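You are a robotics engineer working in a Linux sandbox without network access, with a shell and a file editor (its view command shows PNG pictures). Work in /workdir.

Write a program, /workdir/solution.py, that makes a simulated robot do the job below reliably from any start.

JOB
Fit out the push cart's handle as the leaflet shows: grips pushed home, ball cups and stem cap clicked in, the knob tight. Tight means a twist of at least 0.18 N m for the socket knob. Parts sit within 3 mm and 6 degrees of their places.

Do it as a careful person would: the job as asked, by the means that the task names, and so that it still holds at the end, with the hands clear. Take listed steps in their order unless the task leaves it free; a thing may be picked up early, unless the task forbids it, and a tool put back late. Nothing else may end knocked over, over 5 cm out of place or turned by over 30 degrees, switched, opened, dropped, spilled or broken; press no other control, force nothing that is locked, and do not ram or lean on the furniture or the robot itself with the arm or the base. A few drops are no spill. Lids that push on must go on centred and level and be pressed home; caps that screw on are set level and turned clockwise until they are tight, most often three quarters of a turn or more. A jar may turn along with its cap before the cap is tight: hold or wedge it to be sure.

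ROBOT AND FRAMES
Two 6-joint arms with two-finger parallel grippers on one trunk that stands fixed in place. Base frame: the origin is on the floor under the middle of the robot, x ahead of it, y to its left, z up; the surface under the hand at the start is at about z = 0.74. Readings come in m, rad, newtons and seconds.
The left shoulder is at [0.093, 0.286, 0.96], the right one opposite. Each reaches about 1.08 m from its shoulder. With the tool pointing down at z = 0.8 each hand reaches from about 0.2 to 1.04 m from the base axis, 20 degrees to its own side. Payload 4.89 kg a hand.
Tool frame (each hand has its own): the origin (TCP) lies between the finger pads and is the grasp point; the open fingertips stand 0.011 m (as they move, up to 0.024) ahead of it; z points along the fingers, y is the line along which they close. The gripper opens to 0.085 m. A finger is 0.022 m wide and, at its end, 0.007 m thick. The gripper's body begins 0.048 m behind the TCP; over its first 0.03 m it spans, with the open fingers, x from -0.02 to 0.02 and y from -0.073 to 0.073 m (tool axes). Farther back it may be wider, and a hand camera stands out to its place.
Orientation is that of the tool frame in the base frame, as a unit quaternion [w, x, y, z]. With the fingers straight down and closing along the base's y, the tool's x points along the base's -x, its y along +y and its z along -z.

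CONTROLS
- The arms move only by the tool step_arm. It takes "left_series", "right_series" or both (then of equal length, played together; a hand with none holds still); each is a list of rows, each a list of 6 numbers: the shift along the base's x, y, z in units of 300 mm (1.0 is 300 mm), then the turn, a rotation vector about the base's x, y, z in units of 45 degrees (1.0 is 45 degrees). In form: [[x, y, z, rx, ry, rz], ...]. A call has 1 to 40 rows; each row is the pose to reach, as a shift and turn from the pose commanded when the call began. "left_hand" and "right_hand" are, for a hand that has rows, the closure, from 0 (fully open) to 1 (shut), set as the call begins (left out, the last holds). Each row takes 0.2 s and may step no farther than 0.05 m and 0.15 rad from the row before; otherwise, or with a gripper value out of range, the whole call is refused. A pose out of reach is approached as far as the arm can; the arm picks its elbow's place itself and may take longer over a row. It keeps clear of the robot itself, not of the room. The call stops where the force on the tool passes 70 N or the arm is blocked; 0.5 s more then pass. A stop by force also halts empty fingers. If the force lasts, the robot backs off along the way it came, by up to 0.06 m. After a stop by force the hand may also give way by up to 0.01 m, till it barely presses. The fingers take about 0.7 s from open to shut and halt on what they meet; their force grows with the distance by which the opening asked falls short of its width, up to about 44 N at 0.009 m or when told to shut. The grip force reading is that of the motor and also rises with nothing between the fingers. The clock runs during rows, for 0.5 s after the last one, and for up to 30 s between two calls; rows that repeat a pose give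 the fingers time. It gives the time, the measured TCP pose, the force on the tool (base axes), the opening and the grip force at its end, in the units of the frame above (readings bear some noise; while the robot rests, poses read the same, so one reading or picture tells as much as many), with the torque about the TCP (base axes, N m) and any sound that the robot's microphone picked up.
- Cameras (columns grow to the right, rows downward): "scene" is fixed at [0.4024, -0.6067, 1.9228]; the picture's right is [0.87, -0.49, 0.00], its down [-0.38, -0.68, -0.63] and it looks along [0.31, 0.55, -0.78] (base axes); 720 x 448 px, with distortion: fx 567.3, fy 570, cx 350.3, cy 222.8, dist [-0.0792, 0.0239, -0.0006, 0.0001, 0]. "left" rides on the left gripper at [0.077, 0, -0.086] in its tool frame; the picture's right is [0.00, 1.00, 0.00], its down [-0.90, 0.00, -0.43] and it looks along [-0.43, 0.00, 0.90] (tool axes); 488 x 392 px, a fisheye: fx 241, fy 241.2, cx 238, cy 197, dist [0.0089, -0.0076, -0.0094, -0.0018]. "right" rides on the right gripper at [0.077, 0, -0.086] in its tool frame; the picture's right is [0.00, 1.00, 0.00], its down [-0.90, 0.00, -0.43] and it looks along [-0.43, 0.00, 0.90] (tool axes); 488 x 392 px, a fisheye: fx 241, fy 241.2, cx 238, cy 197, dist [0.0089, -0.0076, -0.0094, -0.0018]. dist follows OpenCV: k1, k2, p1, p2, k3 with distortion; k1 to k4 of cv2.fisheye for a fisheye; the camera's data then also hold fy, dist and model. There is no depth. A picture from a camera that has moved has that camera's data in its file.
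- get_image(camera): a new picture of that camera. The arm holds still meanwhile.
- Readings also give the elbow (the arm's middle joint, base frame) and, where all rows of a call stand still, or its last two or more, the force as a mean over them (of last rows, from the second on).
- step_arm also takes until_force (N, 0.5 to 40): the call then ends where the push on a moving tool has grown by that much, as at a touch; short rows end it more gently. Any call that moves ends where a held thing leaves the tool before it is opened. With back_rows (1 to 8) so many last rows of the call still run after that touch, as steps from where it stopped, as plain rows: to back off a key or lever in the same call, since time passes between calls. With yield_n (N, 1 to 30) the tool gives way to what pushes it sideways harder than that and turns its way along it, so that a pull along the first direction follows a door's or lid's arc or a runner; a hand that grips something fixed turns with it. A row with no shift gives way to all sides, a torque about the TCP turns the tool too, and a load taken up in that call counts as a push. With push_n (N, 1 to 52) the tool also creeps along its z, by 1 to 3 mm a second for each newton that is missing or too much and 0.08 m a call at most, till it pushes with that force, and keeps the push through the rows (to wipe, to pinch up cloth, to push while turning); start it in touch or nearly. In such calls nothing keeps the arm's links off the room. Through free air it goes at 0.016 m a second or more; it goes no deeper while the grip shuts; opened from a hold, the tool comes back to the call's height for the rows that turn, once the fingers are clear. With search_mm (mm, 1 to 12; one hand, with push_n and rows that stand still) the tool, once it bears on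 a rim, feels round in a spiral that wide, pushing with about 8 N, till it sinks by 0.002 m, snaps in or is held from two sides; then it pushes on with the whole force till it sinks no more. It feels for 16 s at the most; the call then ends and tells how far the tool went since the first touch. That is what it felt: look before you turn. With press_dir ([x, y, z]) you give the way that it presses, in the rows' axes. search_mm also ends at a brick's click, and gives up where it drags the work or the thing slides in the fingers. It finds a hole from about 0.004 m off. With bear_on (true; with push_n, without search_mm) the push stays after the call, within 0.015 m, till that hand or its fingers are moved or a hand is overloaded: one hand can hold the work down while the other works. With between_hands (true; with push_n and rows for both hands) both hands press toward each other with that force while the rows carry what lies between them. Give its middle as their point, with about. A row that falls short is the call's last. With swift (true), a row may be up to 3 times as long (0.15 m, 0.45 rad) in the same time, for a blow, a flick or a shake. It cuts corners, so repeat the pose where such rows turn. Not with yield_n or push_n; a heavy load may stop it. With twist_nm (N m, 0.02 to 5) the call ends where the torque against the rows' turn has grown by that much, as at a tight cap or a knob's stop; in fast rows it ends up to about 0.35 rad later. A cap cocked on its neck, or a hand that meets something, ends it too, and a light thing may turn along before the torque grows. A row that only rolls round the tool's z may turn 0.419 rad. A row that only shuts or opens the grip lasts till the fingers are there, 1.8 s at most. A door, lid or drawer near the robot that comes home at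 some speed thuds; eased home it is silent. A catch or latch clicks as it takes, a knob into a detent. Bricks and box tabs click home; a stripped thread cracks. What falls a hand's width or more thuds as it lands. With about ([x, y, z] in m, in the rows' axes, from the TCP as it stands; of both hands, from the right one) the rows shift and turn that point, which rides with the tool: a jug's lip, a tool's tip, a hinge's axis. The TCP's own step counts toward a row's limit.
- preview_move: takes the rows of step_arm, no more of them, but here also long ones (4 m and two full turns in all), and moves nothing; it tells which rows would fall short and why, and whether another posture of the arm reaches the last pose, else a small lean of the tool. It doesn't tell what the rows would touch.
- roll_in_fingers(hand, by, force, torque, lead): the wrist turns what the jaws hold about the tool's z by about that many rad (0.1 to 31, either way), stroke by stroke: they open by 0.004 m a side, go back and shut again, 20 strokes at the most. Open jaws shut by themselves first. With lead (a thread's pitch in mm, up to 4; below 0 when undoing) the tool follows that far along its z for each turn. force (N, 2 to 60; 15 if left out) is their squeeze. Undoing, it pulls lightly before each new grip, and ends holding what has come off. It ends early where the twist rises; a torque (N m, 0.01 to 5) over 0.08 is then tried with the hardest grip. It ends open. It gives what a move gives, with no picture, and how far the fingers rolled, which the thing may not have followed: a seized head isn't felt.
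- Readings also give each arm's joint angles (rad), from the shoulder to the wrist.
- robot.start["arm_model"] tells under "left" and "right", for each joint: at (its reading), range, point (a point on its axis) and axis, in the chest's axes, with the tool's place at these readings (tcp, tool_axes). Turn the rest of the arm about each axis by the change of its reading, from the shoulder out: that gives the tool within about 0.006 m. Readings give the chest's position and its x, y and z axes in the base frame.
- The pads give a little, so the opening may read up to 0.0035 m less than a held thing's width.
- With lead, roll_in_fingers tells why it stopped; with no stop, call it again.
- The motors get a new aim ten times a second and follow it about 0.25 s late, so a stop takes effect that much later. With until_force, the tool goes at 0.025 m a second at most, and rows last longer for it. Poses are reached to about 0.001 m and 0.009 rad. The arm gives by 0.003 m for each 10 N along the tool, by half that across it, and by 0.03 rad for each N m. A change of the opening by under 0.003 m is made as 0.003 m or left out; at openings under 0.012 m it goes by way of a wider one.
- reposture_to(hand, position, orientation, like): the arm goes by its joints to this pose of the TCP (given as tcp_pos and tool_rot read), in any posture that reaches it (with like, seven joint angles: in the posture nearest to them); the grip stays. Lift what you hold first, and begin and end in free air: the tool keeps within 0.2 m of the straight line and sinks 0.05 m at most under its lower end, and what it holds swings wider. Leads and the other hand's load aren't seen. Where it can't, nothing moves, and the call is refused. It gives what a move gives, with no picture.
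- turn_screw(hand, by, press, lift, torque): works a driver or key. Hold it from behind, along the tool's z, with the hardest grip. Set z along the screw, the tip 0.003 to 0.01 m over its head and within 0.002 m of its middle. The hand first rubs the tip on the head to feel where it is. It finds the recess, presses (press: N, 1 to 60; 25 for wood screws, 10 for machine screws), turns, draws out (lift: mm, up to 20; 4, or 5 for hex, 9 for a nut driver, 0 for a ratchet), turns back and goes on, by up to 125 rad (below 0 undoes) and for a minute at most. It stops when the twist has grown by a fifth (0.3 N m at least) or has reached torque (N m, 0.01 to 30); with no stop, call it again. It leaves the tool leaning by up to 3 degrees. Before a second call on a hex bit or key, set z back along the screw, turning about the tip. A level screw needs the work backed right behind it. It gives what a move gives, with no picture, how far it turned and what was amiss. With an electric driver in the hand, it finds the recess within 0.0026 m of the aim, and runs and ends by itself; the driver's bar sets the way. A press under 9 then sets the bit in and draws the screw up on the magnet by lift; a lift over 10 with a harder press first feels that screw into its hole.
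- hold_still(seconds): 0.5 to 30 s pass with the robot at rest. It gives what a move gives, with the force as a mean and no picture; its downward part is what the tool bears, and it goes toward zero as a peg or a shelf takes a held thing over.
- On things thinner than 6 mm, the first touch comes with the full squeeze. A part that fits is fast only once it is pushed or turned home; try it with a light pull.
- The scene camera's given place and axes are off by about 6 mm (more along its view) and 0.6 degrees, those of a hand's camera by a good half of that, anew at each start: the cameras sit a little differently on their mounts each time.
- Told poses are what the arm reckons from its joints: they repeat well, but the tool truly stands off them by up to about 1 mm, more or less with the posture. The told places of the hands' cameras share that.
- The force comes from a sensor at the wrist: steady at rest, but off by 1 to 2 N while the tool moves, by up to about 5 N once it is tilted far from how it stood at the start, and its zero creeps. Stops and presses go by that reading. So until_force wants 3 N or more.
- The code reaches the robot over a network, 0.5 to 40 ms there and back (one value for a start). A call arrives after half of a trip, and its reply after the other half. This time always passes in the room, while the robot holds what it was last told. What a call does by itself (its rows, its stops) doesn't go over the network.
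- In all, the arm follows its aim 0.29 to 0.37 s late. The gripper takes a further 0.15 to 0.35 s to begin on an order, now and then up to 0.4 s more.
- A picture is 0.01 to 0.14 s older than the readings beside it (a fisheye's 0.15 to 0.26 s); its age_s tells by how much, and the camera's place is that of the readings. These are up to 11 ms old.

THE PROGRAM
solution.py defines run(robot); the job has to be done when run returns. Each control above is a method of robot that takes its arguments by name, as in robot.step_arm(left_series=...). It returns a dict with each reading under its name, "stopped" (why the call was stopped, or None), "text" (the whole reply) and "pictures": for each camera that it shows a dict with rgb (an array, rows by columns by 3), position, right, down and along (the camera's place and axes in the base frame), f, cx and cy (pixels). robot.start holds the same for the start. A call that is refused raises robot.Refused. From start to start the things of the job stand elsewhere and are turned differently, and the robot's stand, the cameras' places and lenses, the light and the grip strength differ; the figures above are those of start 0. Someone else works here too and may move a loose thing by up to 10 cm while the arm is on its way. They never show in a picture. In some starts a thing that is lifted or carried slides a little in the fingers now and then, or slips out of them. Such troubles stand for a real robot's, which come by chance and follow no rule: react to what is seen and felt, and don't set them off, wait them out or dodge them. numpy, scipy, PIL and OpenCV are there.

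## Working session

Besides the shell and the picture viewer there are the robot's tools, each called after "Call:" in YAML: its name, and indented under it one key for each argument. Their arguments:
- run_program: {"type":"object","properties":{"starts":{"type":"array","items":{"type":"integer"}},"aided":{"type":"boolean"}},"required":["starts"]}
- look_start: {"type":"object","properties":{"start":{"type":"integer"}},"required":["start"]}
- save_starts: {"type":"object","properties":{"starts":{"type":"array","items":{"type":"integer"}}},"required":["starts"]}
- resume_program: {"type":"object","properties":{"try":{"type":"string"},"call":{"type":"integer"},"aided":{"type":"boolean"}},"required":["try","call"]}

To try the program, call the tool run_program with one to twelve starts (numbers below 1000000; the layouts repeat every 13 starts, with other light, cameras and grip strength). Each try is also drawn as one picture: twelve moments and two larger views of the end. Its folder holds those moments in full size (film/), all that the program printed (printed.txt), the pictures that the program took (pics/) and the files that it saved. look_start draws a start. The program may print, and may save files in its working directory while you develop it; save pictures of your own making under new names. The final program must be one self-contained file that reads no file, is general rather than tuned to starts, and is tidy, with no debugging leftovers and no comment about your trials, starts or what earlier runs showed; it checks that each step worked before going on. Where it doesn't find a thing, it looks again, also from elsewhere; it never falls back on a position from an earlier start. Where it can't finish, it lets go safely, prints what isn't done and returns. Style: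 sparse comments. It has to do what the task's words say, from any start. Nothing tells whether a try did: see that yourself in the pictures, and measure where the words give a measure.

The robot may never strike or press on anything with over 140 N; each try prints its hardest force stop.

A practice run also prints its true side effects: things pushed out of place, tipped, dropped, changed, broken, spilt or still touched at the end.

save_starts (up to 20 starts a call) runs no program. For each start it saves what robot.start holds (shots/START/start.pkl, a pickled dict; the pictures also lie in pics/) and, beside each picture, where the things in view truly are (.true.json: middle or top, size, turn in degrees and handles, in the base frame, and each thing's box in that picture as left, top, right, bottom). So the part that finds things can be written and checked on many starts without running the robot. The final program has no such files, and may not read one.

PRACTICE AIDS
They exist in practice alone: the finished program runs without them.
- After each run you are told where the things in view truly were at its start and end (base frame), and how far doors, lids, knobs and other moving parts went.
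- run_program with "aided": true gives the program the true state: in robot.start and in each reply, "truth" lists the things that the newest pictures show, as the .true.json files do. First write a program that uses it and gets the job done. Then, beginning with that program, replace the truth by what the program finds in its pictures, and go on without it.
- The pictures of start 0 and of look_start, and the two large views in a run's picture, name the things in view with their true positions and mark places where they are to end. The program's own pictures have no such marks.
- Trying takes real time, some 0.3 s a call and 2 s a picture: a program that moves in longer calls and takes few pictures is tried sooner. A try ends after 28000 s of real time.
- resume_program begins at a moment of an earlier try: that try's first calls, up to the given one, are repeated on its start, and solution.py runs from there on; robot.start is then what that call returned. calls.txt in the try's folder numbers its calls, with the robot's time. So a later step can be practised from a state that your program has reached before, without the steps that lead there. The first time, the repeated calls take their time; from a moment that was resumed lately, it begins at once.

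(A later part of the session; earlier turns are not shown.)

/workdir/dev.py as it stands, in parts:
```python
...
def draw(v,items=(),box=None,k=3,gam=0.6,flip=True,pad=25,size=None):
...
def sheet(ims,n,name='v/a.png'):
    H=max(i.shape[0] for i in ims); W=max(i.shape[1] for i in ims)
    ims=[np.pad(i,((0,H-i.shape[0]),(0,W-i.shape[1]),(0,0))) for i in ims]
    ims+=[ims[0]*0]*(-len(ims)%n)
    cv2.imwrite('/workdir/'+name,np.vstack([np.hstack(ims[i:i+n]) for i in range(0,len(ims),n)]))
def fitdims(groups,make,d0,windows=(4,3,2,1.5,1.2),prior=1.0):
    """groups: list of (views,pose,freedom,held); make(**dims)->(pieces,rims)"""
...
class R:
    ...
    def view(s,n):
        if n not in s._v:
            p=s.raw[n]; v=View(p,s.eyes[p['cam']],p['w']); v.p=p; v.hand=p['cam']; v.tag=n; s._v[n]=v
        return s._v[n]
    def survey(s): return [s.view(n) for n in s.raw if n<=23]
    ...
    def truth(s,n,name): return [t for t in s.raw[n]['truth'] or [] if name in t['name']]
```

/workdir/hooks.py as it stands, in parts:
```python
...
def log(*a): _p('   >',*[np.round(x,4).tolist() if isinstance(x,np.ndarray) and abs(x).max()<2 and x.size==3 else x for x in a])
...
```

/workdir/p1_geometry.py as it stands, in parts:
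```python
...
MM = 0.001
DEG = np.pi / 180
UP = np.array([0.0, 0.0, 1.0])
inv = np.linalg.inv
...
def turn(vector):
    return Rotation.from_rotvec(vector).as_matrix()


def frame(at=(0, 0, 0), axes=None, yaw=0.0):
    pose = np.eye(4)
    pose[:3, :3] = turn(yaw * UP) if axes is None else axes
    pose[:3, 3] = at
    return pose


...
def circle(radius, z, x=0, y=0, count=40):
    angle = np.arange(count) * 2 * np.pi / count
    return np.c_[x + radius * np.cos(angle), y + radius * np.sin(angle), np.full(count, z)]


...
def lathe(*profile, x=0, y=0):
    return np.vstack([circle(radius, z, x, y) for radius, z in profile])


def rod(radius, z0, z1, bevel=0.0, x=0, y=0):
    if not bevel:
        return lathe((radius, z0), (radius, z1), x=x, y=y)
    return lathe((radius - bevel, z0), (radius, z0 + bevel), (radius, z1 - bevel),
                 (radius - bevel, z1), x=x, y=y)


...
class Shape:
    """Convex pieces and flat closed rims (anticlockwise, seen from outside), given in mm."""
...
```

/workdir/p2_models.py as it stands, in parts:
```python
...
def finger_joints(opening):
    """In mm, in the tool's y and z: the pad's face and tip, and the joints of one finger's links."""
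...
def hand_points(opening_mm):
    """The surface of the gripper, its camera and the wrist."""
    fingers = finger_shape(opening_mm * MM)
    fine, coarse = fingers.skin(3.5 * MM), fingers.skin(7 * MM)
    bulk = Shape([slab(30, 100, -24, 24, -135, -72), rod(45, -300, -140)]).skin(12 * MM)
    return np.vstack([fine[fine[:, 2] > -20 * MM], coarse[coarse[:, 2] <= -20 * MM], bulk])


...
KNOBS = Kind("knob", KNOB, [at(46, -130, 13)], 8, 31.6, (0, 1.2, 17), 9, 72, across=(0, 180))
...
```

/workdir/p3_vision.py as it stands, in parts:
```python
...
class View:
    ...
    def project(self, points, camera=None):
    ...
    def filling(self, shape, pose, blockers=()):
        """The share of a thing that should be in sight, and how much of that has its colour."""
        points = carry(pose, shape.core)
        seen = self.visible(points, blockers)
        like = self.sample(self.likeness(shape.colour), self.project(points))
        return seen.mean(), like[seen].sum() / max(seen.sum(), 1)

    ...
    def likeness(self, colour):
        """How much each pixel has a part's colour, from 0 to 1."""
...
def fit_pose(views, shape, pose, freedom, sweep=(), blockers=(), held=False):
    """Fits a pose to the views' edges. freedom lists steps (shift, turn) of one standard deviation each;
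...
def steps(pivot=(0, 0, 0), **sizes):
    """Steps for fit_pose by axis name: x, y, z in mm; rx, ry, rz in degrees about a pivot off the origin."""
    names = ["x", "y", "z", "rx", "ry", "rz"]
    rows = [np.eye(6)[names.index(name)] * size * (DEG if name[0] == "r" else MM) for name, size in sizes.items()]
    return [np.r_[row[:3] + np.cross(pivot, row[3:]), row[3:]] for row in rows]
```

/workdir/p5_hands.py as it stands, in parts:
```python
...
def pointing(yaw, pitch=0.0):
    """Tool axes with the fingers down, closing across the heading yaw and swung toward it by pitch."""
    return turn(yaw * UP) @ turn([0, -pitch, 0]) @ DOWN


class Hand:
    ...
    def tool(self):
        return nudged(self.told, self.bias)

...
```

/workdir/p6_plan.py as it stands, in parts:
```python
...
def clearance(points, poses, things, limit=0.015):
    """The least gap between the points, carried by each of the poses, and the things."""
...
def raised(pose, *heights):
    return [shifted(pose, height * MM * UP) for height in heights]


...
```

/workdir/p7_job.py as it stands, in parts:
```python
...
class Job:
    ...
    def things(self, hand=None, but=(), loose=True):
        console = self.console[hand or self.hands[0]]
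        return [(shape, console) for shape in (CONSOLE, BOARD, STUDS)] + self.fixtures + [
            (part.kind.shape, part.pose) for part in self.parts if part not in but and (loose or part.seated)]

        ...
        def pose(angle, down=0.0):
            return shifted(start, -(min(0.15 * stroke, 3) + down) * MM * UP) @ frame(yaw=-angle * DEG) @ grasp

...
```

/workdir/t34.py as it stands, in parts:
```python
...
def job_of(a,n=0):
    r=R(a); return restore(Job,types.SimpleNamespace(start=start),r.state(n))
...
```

```bash
cd /workdir && grep -n -B14 -A22 "did not arrive" runs/012_start20/log.txt | cut -c1-190; echo; grep -n "drink holder left" runs/012_start11/log.txt
```

```text
98-66 r 1 {right_hand: 0.51} t 127.8 [0.78, -0.2491, 0.8516] F [-0.6, 0.3, 0.7] M [-0.03, -0.09, 0.01] w 0.042 0.1
99-67 r 6  t 129.6 [0.7806, -0.2488, 0.8966] F [-0.8, -0.1, 0.4] M [0.0, -0.12, 0.01] w 0.042 0.1
100-   > ===== foam grip left 11.3 1.43
101-68 r 6  t 132.7 [0.6197, -0.3806, 1.0007] F [-0.1, -0.2, -0.3] M [0.03, 0.01, 0.01] w 0.042 0.1
102-69 l 18 {left_hand: 0.42} t 137.0 [0.7006, -0.0969, 0.8096] F [-1.4, 0.4, 0.0] M [-0.06, -0.2, -0.04] w 0.0488 0.1
103-70 look left
104-   > sighted foam grip [-0.29 -0.84  0.03  0.    0.   -2.44] 0.95
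105-71 l 1  t 137.9 [0.7003, -0.0979, 0.8034] F [-1.8, 0.3, 0.3] M [-0.04, -0.26, -0.05] w 0.0488 0.0
106-72 l 4 {until_force: 6} t 139.9 [0.6992, -0.0981, 0.77] F [-1.6, 0.5, 0.0] M [-0.08, -0.22, -0.04] w 0.0488 0.0
107-73 l 1 {left_hand: 0.69} t 141.1 [0.6993, -0.0981, 0.7702] F [-1.6, 0.2, 0.6] M [-0.05, -0.23, -0.05] w 0.0293 9.3
108-   > grasp miss [ 0.8  -0.16 -0.19 -8.58 -1.45 -2.52] 0.0293
109-74 l 3  t 142.3 [0.6991, -0.0989, 0.7939] F [-1.2, 0.9, -0.7] M [-0.12, -0.17, -0.04] w 0.0293 9.6
110-75 l 12  t 144.3 [0.7281, -0.1356, 0.86] F [-1.9, 0.9, 0.1] M [-0.15, -0.26, -0.06] w 0.0293 8.8
111-   | left hand out of reach, approached as far as the arm can: row 6 (row 6: joint 3 at its end (1 is at the shoulder); short by 0.011 m and 0.017 rad)
112:   > TROUBLE the left arm did not arrive: it fell short
113-76 l 1  t 145.2 [0.7258, -0.1345, 0.8789] F [-1.5, 0.6, -0.1] M [-0.09, -0.2, -0.06] w 0.0293 9.0
114-77 l 22  t 150.4 [0.7015, -0.244, 0.8435] F [0.9, -0.3, 0.1] M [0.06, 0.14, -0.04] w 0.0293 9.3
115-78 l 10  t 153.0 [0.6958, -0.2684, 0.8061] F [1.5, -0.6, 0.8] M [0.14, 0.23, -0.07] w 0.0293 9.2
116-79 look left
117-   > held [-0.07  0.19 -0.    0.4   0.2  -3.68] 0.82
118-   > TRUE slide [1.0, -1.0, 0.0] tilt 1 pitch 16
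119-80 l 1  t 153.9 [0.6935, -0.2673, 0.7939] F [1.2, -0.6, 0.6] M [0.13, 0.19, -0.06] w 0.0293 9.2
120-81 l 7 {until_force: 4} t 155.9 [0.6948, -0.2669, 0.7699] F [1.4, -0.2, 1.6] M [0.08, 0.18, -0.04] w 0.0293 9.4
121-   | stopped in row 7 (left hand): touch
122-82 l 1 {left_hand: 0.54} t 157.1 [0.6949, -0.2669, 0.7698] F [1.1, -0.7, 1.0] M [0.14, 0.17, -0.04] w 0.0389 0.0
123-83 l 6  t 158.9 [0.6948, -0.2668, 0.8144] F [1.4, -0.5, 0.9] M [0.11, 0.22, -0.08] w 0.0389 0.1
124-   > ===== foam grip right 10.7 0.7
125-84 l 17  t 164.1 [0.6193, 0.4598, 0.9995] F [-0.3, -0.1, 0.4] M [0.01, -0.04, 0.01] w 0.0389 0.0
126-85 r 14 {right_hand: 0.42} t 167.6 [0.6949, -0.2838, 0.8097] F [-0.3, 0.0, 0.2] M [0.01, -0.02, 0.0] w 0.0488 0.0
127-86 look right
128-   > sighted foam grip [ 1.21 -0.63  0.02 -0.    0.   -2.23] 0.88
129-87 r 1  t 168.5 [0.6968, -0.2851, 0.8037] F [-0.9, -0.3, 0.6] M [0.02, -0.1, 0.01] w 0.0488 0.1
130-88 r 4 {until_force: 6} t 170.6 [0.6972, -0.2852, 0.7684] F [-0.3, 0.5, 0.1] M [-0.07, -0.03, 0.02] w 0.0488 0.1
131-89 r 1 {right_hand: 0.69} t 172.0 [0.6972, -0.2852, 0.7685] F [-0.1, 0.1, 0.6] M [-0.01, -0.01, 0.01] w 0.0293 8.8
132-   > grasp miss [-0.6   0.11 -0.39  2.3  -0.05 -5.18] 0.0293
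133-90 r 3  t 173.2 [0.6965, -0.285, 0.792] F [0.0, 0.0, -0.3] M [0.0, 0.01, 0.0] w 0.0293 8.6
134-91 r 24  t 178.7 [0.7415, -0.1792, 0.9048] F [-0.5, -1.0, 0.3] M [0.15, -0.05, 0.01] w 0.0293 8.5

473:   > ===== drink holder left 15.0 0.3
566:   > ===== drink holder left 15.0 0.39
```

```bash
cd /workdir && awk '/===== drink holder/{f=1} f{print} /===== umbrella socket/{exit}' runs/012_start11/log.txt | grep -vE "stopped in row . \(left hand\): touch" | cut -c1-150 | sed -e 's/ M \[[^]]*\]//' | sed -n 1,62p
```

```text
   > ===== drink holder left 15.0 0.3
264 r 17  t 504.6 [0.6195, -0.3794, 1.0002] F [-0.1, 0.3, -0.8] w 0.0232 0.1
265 l 8 {left_hand: 0.76} t 506.9 [0.6584, 0.499, 0.8317] F [0.0, -0.1, 0.4] w 0.0207 0.0
266 look left
   > sighted drink holder [ 0.88 -0.15  0.3   0.    0.   -1.82] 0.97
267 l 1  t 508.1 [0.6588, 0.4989, 0.8258] F [-0.1, -0.9, -0.2] w 0.0207 0.1
268 l 3 {until_force: 6} t 509.8 [0.6585, 0.4989, 0.7989] F [0.4, 0.0, 0.2] w 0.0207 0.0
269 l 1 {left_hand: 1.0} t 511.2 [0.6586, 0.4991, 0.7989] F [0.3, -0.4, 1.2] w 0.0044 33.5
   > grasp miss [ 0.15  0.01 -0.19  7.39 -1.4  -5.9 ] 0.0044
270 l 3  t 512.5 [0.6584, 0.4991, 0.8227] F [-0.2, -0.4, -1.0] w 0.0044 33.5
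271 l 19  t 517.2 [0.8551, 0.2953, 0.8354] F [0.2, -0.7, 0.1] w 0.0044 33.7
272 look left
   > held [-1.38 -0.08  0.62  2.29  4.8   0.2 ] 0.82
   > TRUE slide [-0.  1.  2.] tilt 0 pitch 0
   > console [ 0.63 -0.56 -0.    0.    0.    0.  ] 0.75
273 l 2  t 518.5 [0.8533, 0.2936, 0.8256] F [-0.3, 0.0, -0.3] w 0.0044 33.4
274 l 1  t 519.4 [0.8548, 0.2945, 0.8264] F [0.0, -0.5, -0.1] w 0.0044 33.3
275 l 1  t 520.2 [0.8534, 0.2938, 0.8256] F [-0.4, -0.3, -0.1] w 0.0044 33.5
276 l 7 {until_force: 4} t 521.4 [0.8538, 0.2941, 0.8228] F [0.6, 0.2, 0.6] w 0.0044 33.7
   > first touch True 21.46 [  0.05  -0.01 -21.26   5.4    2.82   5.12]
277 l 2 {push_n: 10, search_mm: 4} t 527.2 [0.8542, 0.3035, 0.8071] F [0.4, -0.2, 3.5] w 0.0044 33.7
   | the left tool went since the first touch: [0.0003, 0.0087, -0.0145]
   | stopped in row 2 (left hand): it sank and bears again, or is held from two sides
278 l 4 {until_force: 4} t 528.4 [0.8545, 0.3033, 0.807] F [-0.4, -1.2, 3.0] w 0.0044 34.3
   > searched 12.95 [ -0.65  -9.21  -5.46 181.58  -0.68  15.5 ]
279 l 2  t 529.4 [0.8546, 0.3035, 0.814] F [0.3, -0.5, -0.6] w 0.0044 33.3
280 l 5  t 531.1 [0.8529, 0.2946, 0.8355] F [0.0, -0.6, -0.7] w 0.0044 33.8
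281 look left
   > held [-0.21 -0.15 -0.04  1.45  0.62 -0.2 ] 0.79
   > TRUE slide [0.0, 1.0, 1.0] tilt 1 pitch 1
   > console [ 0.44 -0.53  0.02  0.    0.    0.  ] 0.81
282 l 2  t 532.3 [0.8538, 0.2934, 0.8263] F [0.1, -0.4, 0.1] w 0.0044 34.1
283 l 1  t 533.2 [0.853, 0.2948, 0.8259] F [-0.2, -0.4, -0.5] w 0.0044 33.7
284 l 1  t 534.0 [0.8529, 0.2936, 0.8257] F [-0.5, -0.3, -0.3] w 0.0044 33.8
285 l 7 {until_force: 4} t 535.1 [0.8537, 0.2937, 0.8232] F [0.5, -0.3, -0.6] w 0.0044 33.2
   > first touch True 21.78 [ -0.34   0.3  -21.64   3.93  -0.48  -2.91]
286 l 2 {push_n: 10, search_mm: 6} t 540.7 [0.8548, 0.303, 0.808] F [0.7, -0.9, 2.5] w 0.0044 33.5
   | the left tool went since the first touch: [0.0008, 0.0087, -0.0137]
   | stopped in row 2 (left hand): it sank and bears again, or is held from two sides
287 l 4 {until_force: 4} t 541.9 [0.8553, 0.303, 0.8077] F [0.3, -0.6, 2.1] w 0.0044 33.7
   > searched 13.3 [ -1.94  -9.    -6.14 174.14   2.15   7.45]
288 l 2  t 542.9 [0.8548, 0.3029, 0.814] F [0.4, -0.5, -0.2] w 0.0044 33.8
289 l 5  t 544.6 [0.8525, 0.2942, 0.8362] F [-0.2, -0.5, -0.3] w 0.0044 33.5
290 look left
   > held [-0.29 -0.06 -0.08 -0.41  0.17 -0.68] 0.7
   > TRUE slide [1.0, 1.0, 1.0] tilt 0 pitch 0
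   > console [ 0.45 -0.65 -0.    0.    0.    0.  ] 0.79
291 l 3  t 546.2 [0.8538, 0.294, 0.8262] F [0.2, -0.8, 0.1] w 0.0044 33.9
292 l 1  t 547.0 [0.8527, 0.2945, 0.826] F [0.4, -0.1, -0.3] w 0.0044 33.7
293 l 1  t 547.9 [0.8528, 0.2945, 0.8257] F [0.2, -0.5, 0.0] w 0.0044 33.4
294 l 7 {until_force: 4} t 549.0 [0.8537, 0.2944, 0.8233] F [0.3, -0.5, -0.1] w 0.0044 33.8
   > first touch True 21.68 [ -0.55  -0.21 -21.78  -2.56   0.23  -0.35]
295 l 2 {push_n: 10, search_mm: 8} t 554.3 [0.8545, 0.3035, 0.8075] F [0.1, 1.0, 3.6] w 0.0044 33.8
   | the left tool went since the first touch: [0.0008, 0.0088, -0.0137]
   | stopped in row 2 (left hand): it sank and bears again, or is held from two sides
296 l 4 {until_force: 4} t 555.6 [0.855, 0.3034, 0.8068] F [1.0, -0.6, 2.5] w 0.0044 33.1
   > searched 12.71 [ -1.85  -9.21  -5.28 179.61   2.75  14.13]
297 l 2  t 556.6 [0.8548, 0.3035, 0.8131] F [1.0, -0.5, -0.7] w 0.0044 33.9
298 l 5  t 558.3 [0.8527, 0.2942, 0.8364] F [0.3, -0.6, -1.1] w 0.0044 34.1
299 look left
   > held [-0.07 -0.05 -0.08  0.71 -0.01 -0.68] 0.7
   > TRUE slide [2. 1. 0.] tilt 1 pitch 1
```

```bash
cd /workdir && cat > stats.py <<'E'
import re,glob,sys,collections
S=collections.defaultdict(list)
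for d in sorted(sum([glob.glob(f'/workdir/runs/{r}_start*') for r in sys.argv[1:]],[])):
    kind=None
    for l in open(d+'/log.txt'):
        if '=====' in l:
            kind=re.match(r'.*===== (.*?) (left|right)',l); 
            if kind is None: continue
            side=kind.group(2)[0]; kind=kind.group(1); S[kind].append(d.split('start')[1]+side+':')
        m=re.match(r'   > (first touch \w+|searched|pressed|pushed|fingertips|wiggled) (\S+)',l)
        if m and kind: S[kind][-1]+={'fir':'t','sea':'s','pre':'p','pus':'P','fin':'f','wig':'w'}[m.group(1)[:3]]+str(round(float(m.group(2))))+('!' if m.group(1) in('pressed','fingertips') and l.split()[-1]=='0' else '')
for k,v in S.items():
    if 'aside' not in k: print(k,' '.join(v))
E
python3 stats.py 012; for s in 4 6 9 10 11 12 13 15 18 20; do echo $s $(grep twist runs/012_start$s/log.txt | grep '>' | tail -2 | tr -d '>\n') $(grep -A1 "> seated" runs/012_start$s/log.txt | grep seated | tail -3 | awk '{print $NF}'); done
```

```text
foam grip 10l:t101s11P1 11l:t101s11P1 11l:t100s11P1 12l:t98s10P-1 13l:t99s11P0 13l:t99s11P0 14l:t100s24P0 14l:t101s11P1 15l:t100s23P-1 15r:t100s29P0 18l:t98s14P-2 18r:t100s36P-1 20l:t99s10P-1 20l: 20r:t100s14P0 4l:t100s10P-1 6l:t99s10P0 6r:t100s11P0 8l:t100s38P0 8l:t97s9P-2 9l:t99s10P0
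stem cap 10l:t0p-2 11l:t0p-2 12l:t1p-2 13l:t2p-2 14l:t0p0 15l:t7s0p-2 18l:t7s0p-2 20l: 20l:t7s0p-2 4l:t1p-2 6l:t7s1p-1 8l:t2p-2 9l:t0p-2
ball cup 10l:t1p0 10l:t1p0 10l:t7s2p0 11l:t0p-1 11l:t6s1p0 11l:t1p0 12l:t2p0 12l:t2p0 12l:t7s2p0 13l:t2p0 13l:t8s2p0 13l:t8s2p0 14l:t7s1p0 14l: 14l:t10s4p2!f0! 14l:t2p0 15l:t8s0p0 15l:t8s2p-1 15l:t2p0 18l:t8s2p0 18l:t2p0 18l:t2p0 20l:t2p-1 20l:t7s2p-1 20l:t8s2p0 4l:t1p0 4l:t3p-1 4l:t2p0 6l:t7s2p1 6l:t9s3p1 6l:t3p0 8l:t2p0 8l:t2p1 8l:t2p1 9l:t9s3p1 9l:t2p0 9l:t2p1
golf ball 10l:t1 10l:t1 10l:t1 11l:t1 11l:t0 11l:t0 12l:t0 12l:t1 12l:t0 13l:t1 13l:t1 13l:t1 14l:t14s14t13s12t5s4t14s14 14l:t15s15t14s14t15s15t14s12 14l:t15s15t15s14t14s14t14s13 14l:t14s14t15s14t13s12t14s14 14l:t15s15t15s15t15s15t14s14 14l:t5s2 14l:t0 14l:t1 15l:t0 15l:t0 15l:t0 18l:t1 18l:t2 18l:t1 20l:t0 20l:t1 20l:t1 4l:t0 4l:t0 4l:t1 6l:t1 6l:t1 6l:t1 8l:t1 8l:t1 8l:t1 9l:t1 9l:t1 9l:t1
lid 10l:t1 11l:t6s-1 12l:t7s0 13l:t7s1 14l: 14l: 14l: 14l: 15l:t7s-1 18l:t0 20l:t0 4l:t0 6l:t1 8l:t7s0 9l:t0
golf tee 10r:t2 10r:t1 10r:t1 11r:t3 11r:t2 11r:t2 12r:t1 12r:t1 12r:t2 13r:t1 13r:t1 13r:t1 14r:t1 14r:t1 14r:t2 15r:t1 15r:t0 15r:t0 18r:t1 18r:t0 18r:t0 20r:t1 20r:t1 20r:t1 4r:t1 4r:t1 4r:t1 6r:t1 6r:t1 6r:t1 8r:t2 8r:t1 8r:t2 9r:t2 9r:t2 9r:t2
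pencil 10r:t1 11r:t24s1 12r:t22s0 13r:t1 14r:t24s1 15r:t0 18r:t21s0 20r:t21s-1 4r:t22s1 6r:t21s1 8r:t2 9r:t21s0
brush 10r:t20s0 11r:t22s2 12l:t0 13r:t1 14r:t22s2 15r:t0 18r:t1 20r:t1 4r:t1 6r:t1 8r:t2 9r:t22s1
drink holder 10l: 10l:t20s1 11l:t21s13t22s13t22s13t22s13 11l:t2 12l:t2 13l:t3 14l:t2 15l:t2 18l:t2 20l:t21s1 4l:t2 6l:t3 8l:t20s2 9l:t22s2
umbrella socket 10r:t1 11r:t19s2 12r:t1 13r:t18s1 14r:t19s4 15r:t0 18r:t1 20r:t0 4r:t0 6r:t1 8r:t1 9r:t2
knob 10r:t7 11r:t8s5 12r:t7 13r:t7 14r:t7 15r:t5 18r:t6 20r:t6 4r:t7 6r:t7 9r:t7
umbrella tube 10r:t1 11r:t23s0 12r:t1 13r:t1 14r:t1 15r:t0 18r:t0 20r:t1 4r:t1 6r:t0 8r:t1 9r:t1
4 twist 26 19.2 0.33 twist 26 20.4 0.36 0.86 0.74 0.81
6 twist 26 24.8 0.29 twist 26 26.0 0.38 0.92 0.85 0.83
9 twist 26 20.4 0.27 twist 26 21.6 0.33 0.9 0.76 0.77
10 twist 26 20.0 0.31 twist 26 21.2 0.37 0.89 0.83 0.85
11 twist 26 18.7 0.29 twist 26 19.9 0.36 0.71 0.8 0.93
12 twist 26 22.5 0.28 twist 26 23.7 0.41 0.88 0.81 0.85
13 twist 26 18.8 0.31 twist 26 20.0 0.32 0.61 0.77 0.81
15 twist 26 21.6 0.29 twist 26 22.8 0.34 0.9 0.8 0.79
18 twist 26 20.9 0.31 twist 26 22.1 0.32 0.92 0.75 0.78
20 twist 26 21.7 0.26 twist 26 22.9 0.36 0.87 0.81 0.8
```

```bash
cd /workdir && cat > t35.py <<'E'
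__name__='x'
exec(open('t34.py').read())
job=job_of('012_8'); part=[p for p in job.parts if p.kind is KNOBS][0]; th=job.things(but=[part])
res=[]
for tipz,pitch,yaw,dx,dy,op in itertools.product((12,15),(0,8,15),range(0,360,10),(-6,0,6),(0,),(37,)):
        ax=pointing(yaw*DEG,pitch*DEG); ahead=finger_joints(.032)[1]
        beyond=(17-tipz-11*abs(np.sin(pitch*DEG))*.5)/np.cos(pitch*DEG)
        p=part.pose[:3,3]+.017*UP+(beyond-ahead)*MM*ax[:,2]+dx*MM*ax[:,0]+dy*MM*ax[:,1]
        T=frame(p,ax)
        res.append((round(1e3*clearance(hand_points(op),raised(T,0,12,25),th),1),tipz,pitch,yaw,dx,dy,op))
for r in sorted(res)[::-1][:14]: print(r)
for r in sorted(x for x in res if x[2]==0)[::-1][:8]: print(r)
E
python3 t35.py; grep -h -A0 "> seated\|=====" runs/012_start*/log.txt | awk '/=====/{k=$3" "$4} /seated/{s[k]=s[k]" "$NF} END{for(k in s) print k, s[k]}' | while read l; do python3 -c "
import sys
a='''$l'''.split(); v=sorted(float(x) for x in a[2:]); print(a[0],a[1],v[:5],v[len(v)//2])"; done
```

```text
(np.float64(2.4), 15, 0, 330, -6, 0, 37)
(np.float64(2.4), 15, 0, 150, 6, 0, 37)
(np.float64(2.0), 15, 8, 140, 0, 0, 37)
(np.float64(1.9), 15, 8, 220, 0, 0, 37)
(np.float64(1.8), 15, 0, 320, -6, 0, 37)
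(np.float64(1.8), 15, 0, 140, 6, 0, 37)
(np.float64(1.3), 12, 0, 330, -6, 0, 37)
(np.float64(1.3), 12, 0, 150, 6, 0, 37)
(np.float64(1.2), 15, 8, 210, -6, 0, 37)
(np.float64(1.2), 15, 8, 150, 6, 0, 37)
(np.float64(1.1), 12, 0, 320, -6, 0, 37)
(np.float64(1.1), 12, 0, 140, 6, 0, 37)
(np.float64(0.9), 15, 15, 220, -6, 0, 37)
(np.float64(0.7), 15, 8, 160, 6, 0, 37)
(np.float64(2.4), 15, 0, 330, -6, 0, 37)
(np.float64(2.4), 15, 0, 150, 6, 0, 37)
(np.float64(1.8), 15, 0, 320, -6, 0, 37)
(np.float64(1.8), 15, 0, 140, 6, 0, 37)
(np.float64(1.3), 12, 0, 330, -6, 0, 37)
(np.float64(1.3), 12, 0, 150, 6, 0, 37)
(np.float64(1.1), 12, 0, 320, -6, 0, 37)
(np.float64(1.1), 12, 0, 140, 6, 0, 37)
umbrella socket [0.61, 0.71, 0.86, 0.87, 0.88] 0.9
golf ball [0.43, 0.78, 0.81, 0.82, 0.82] 0.92
stem cap [0.85, 0.88, 0.88, 0.88, 0.89] 0.9
knob right [0.74, 0.75, 0.76, 0.77, 0.8] 0.8
brush left [0.87] 0.87
golf tee [0.44, 0.47, 0.47, 0.47, 0.47] 0.84
ball cup [0.39, 0.88, 0.9, 0.9, 0.9] 0.95
lid left [0.82, 0.85, 0.87, 0.87, 0.88] 0.88
umbrella tube [0.77, 0.78, 0.79, 0.8, 0.81] 0.81
foam grip [0.84, 0.84, 0.86, 0.86, 0.86] 0.94
pencil right [0.89, 0.91, 0.92, 0.93, 0.93] 0.94
drink holder [0.77, 0.82, 0.83, 0.84, 0.87] 0.88
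brush right [0.72, 0.72, 0.72, 0.78, 0.79] 0.79
```

```bash
cd /workdir && python3 - <<'E'
import cv2,glob,numpy as np
f=sorted(glob.glob('runs/012_start14/pics/*'))
print(len(f),f[:3])
E
cat > t36.py <<'E'
exec(open('dev.py').read())
r=R('012_14')
ims=[]
for n in (108,115,117,119,125):
    v=r.view(n); c=v.project(np.array([0.8794,0.3996,0.75]) if n in(115,117,119) else np.array([0.8422,0.4305,0.75]) if n==108 else v.tool[:3,3]+[0,0,-.02])
    ims.append(draw(v,box=(c[0]-60,c[1]-60,c[0]+60,c[1]+60),k=2.5))
sheet(ims,5)
E
python3 t36.py
```

```text
236 ['runs/012_start14/pics/000_left.json', 'runs/012_start14/pics/000_left.png', 'runs/012_start14/pics/000_right.json']
```

View /workdir/v/a.png

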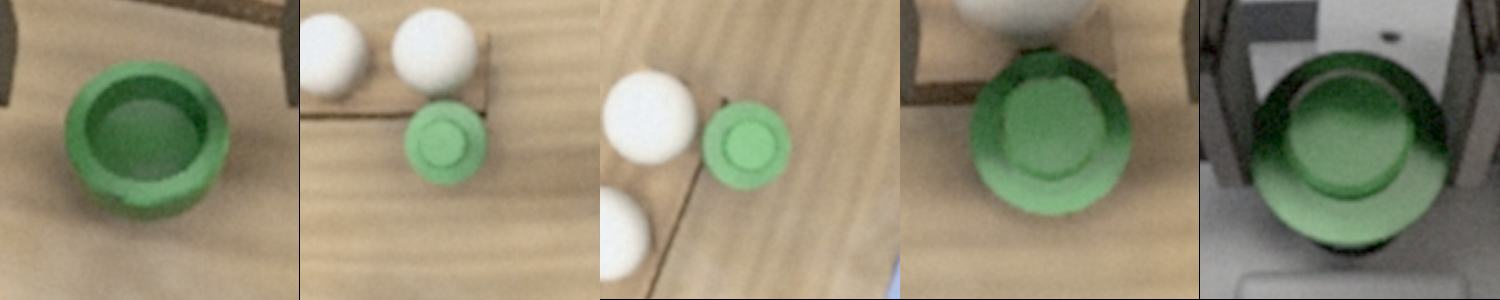

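```bash
cd /workdir && cat > t37.py <<'E'
exec(open('dev.py').read())
r=R('012_14')
def make(zb=9.8,zc=12,rb=12,rr=20,h=22.4,rim=11.2,ri=15):
    return [lathe((rb,zb),(rr,zc),(rr,h-1),(rr-1,h)),rod(rb,0,11,.8)],[circle(ri,h),circle(rim,0)[::-1]]
F=frame([0.8806,0.3988,.74+.0224],turn([0,np.pi,0]))
sh=Shape(*make(),'green')
V=[r.view(n) for n in (115,117,119)]
F,s=fit_pose(V,sh,F,steps(x=1,y=1,z=.2),(6,6)); print(s,F[:3,3])
U=frame([0.8428,0.431,.74]); V2=[r.view(108)]; U,s=fit_pose(V2,sh,U,steps(x=1,y=1,z=.2),(6,6)); print(s)
V3=[v for v in r.survey() if v.filling(sh,U)[0]>.9]; print(len(V3))
v=r.view(125); Hh=inv(v.tool)@frame([*v.tool[:2,3],v.tool[2,3]-.0346+.0224],turn([0,np.pi,0])); Hh,s=fit_pose([v],sh,Hh,steps(x=.5,y=.5,z=.2),(4,4),held=True); print(s)
sh2,P=fitdims([(V,F,steps(x=1,y=1),False),(V2+V3,U,steps(x=1,y=1),False),([v],Hh,steps(x=1,y=1),True)],make,dict(zb=9.8,zc=12,rb=12,rr=20,h=22.4,rim=11.2,ri=15))
sheet([draw(V[2],[(sh2,P[0])],k=3,size=(110,110)),draw(v,[(sh2,v.tool@P[2])],k=3,size=(110,110)),draw(V2[0],[(sh2,P[1])],k=3,size=(110,110))]+[draw(x,[(sh2,P[1])],k=6,size=(55,55)) for x in V3[:1]],4)
E
python3 t37.py
```

```text
0.4291497975708502 [0.8811 0.3992 0.7624]
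0.920863309352518
7
0.5106382978723404
{'zb': 9.8, 'zc': 11.04, 'rb': 12.24, 'rr': 19.68, 'h': 23.5, 'rim': 11.77, 'ri': 14.78} med 0.25
```

View /workdir/v/a.png

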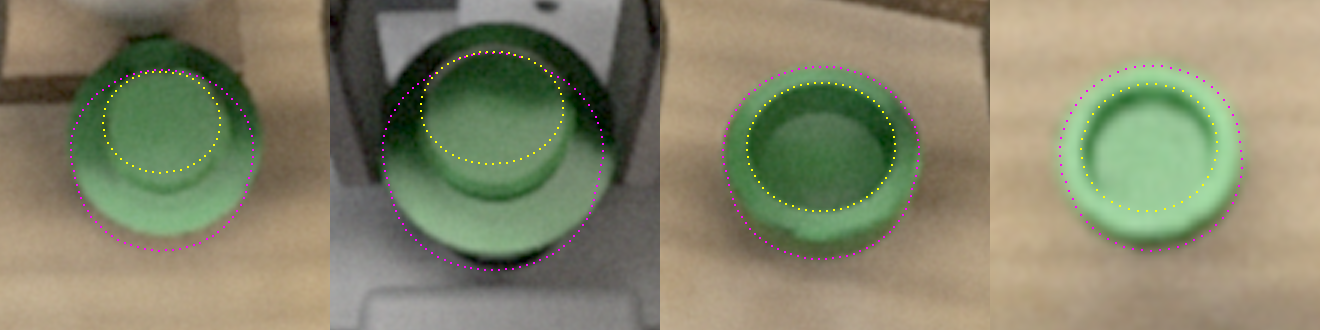

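```bash
cd /workdir && cat > t37.py <<'E'
exec(open('dev.py').read())
r=R('012_14')
for n in (108,115,117,119,125,138,153,161): print(n,[(t['centre'],t.get('size'),t['tilt']) for t in r.truth(n,'cup')], r.view(n).tool[:3,3])
ims=[]
for n,p in ((115,[0.8794,0.3996,0.75]),(117,[0.8794,0.3996,0.75]),(138,[.809,.09,.8]),(140,[.809,.09,.8]),(146,[.809,.09,.8]),(153,[.809,.09,.8])):
    v=r.view(n); c=v.project(np.array(p)); c=np.clip(c,50,[438,342])
    ims.append(draw(v,box=(c[0]-50,c[1]-50,c[0]+50,c[1]+50),k=3))
sheet(ims[2:],4)
E
python3 t37.py
```

```text
108 [([0.809, 0.03, 0.791], [0.04, 0.04, 0.022], 0), ([0.842, 0.43, 0.751], [0.04, 0.04, 0.022], 0), ([0.826, 0.24, 0.751], [0.04, 0.04, 0.022], 0)] [0.8412 0.4301 0.8048]
115 [([0.809, 0.03, 0.791], [0.04, 0.04, 0.022], 0)] [0.854  0.3465 0.9497]
117 [([0.809, 0.03, 0.791], [0.04, 0.04, 0.022], 0), ([0.879, 0.398, 0.757], [0.04, 0.04, 0.022], 159), ([0.826, 0.24, 0.751], [0.04, 0.04, 0.022], 0)] [0.8534 0.3462 0.9498]
119 [([0.809, 0.03, 0.791], [0.04, 0.04, 0.022], 0), ([0.879, 0.398, 0.757], [0.04, 0.04, 0.022], 159), ([0.826, 0.24, 0.751], [0.04, 0.04, 0.022], 0)] [0.8792 0.3989 0.805 ]
125 [([0.809, 0.03, 0.791], [0.04, 0.04, 0.022], 0)] [0.8092 0.0907 0.8368]
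138 [([0.809, 0.03, 0.791], [0.04, 0.04, 0.022], 0)] [0.8086 0.0905 0.8604]
153 [([0.809, 0.03, 0.791], [0.04, 0.04, 0.022], 0)] [0.8086 0.1501 0.8593]
161 [([0.809, 0.03, 0.791], [0.04, 0.04, 0.022], 0)] [0.8086 0.0909 0.8473]
```

View /workdir/v/a.png

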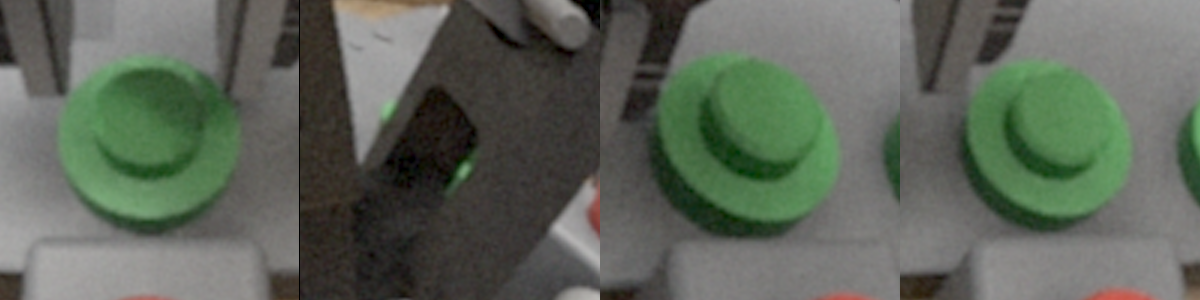

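```bash
cd /workdir && cat > t38.py <<'E'
exec(open('dev.py').read())
ims=[]
for a in ('012_6','012_11','012_15','012_18'):
    r=R(a); n=[x['n'] for x in r.notes if x['what']=='done' and 'lid' in x['kind']][0]; n2=[x['n'] for x in r.notes if x['what']=='done' and 'knob' in x['kind']][0]
    for k,c in ((n,'white'),(n2,'dark')):
        v=r.view(k); ims.append(cv2.resize(draw(v,k=1),None,fx=.7,fy=.7)); ims.append(cv2.resize(np.dstack([(v.likeness(c)*255).astype(np.uint8)[::-1,::-1]]*3),None,fx=.7,fy=.7))
sheet(ims,4)
E
python3 t38.py
```

```text
(no output)
```

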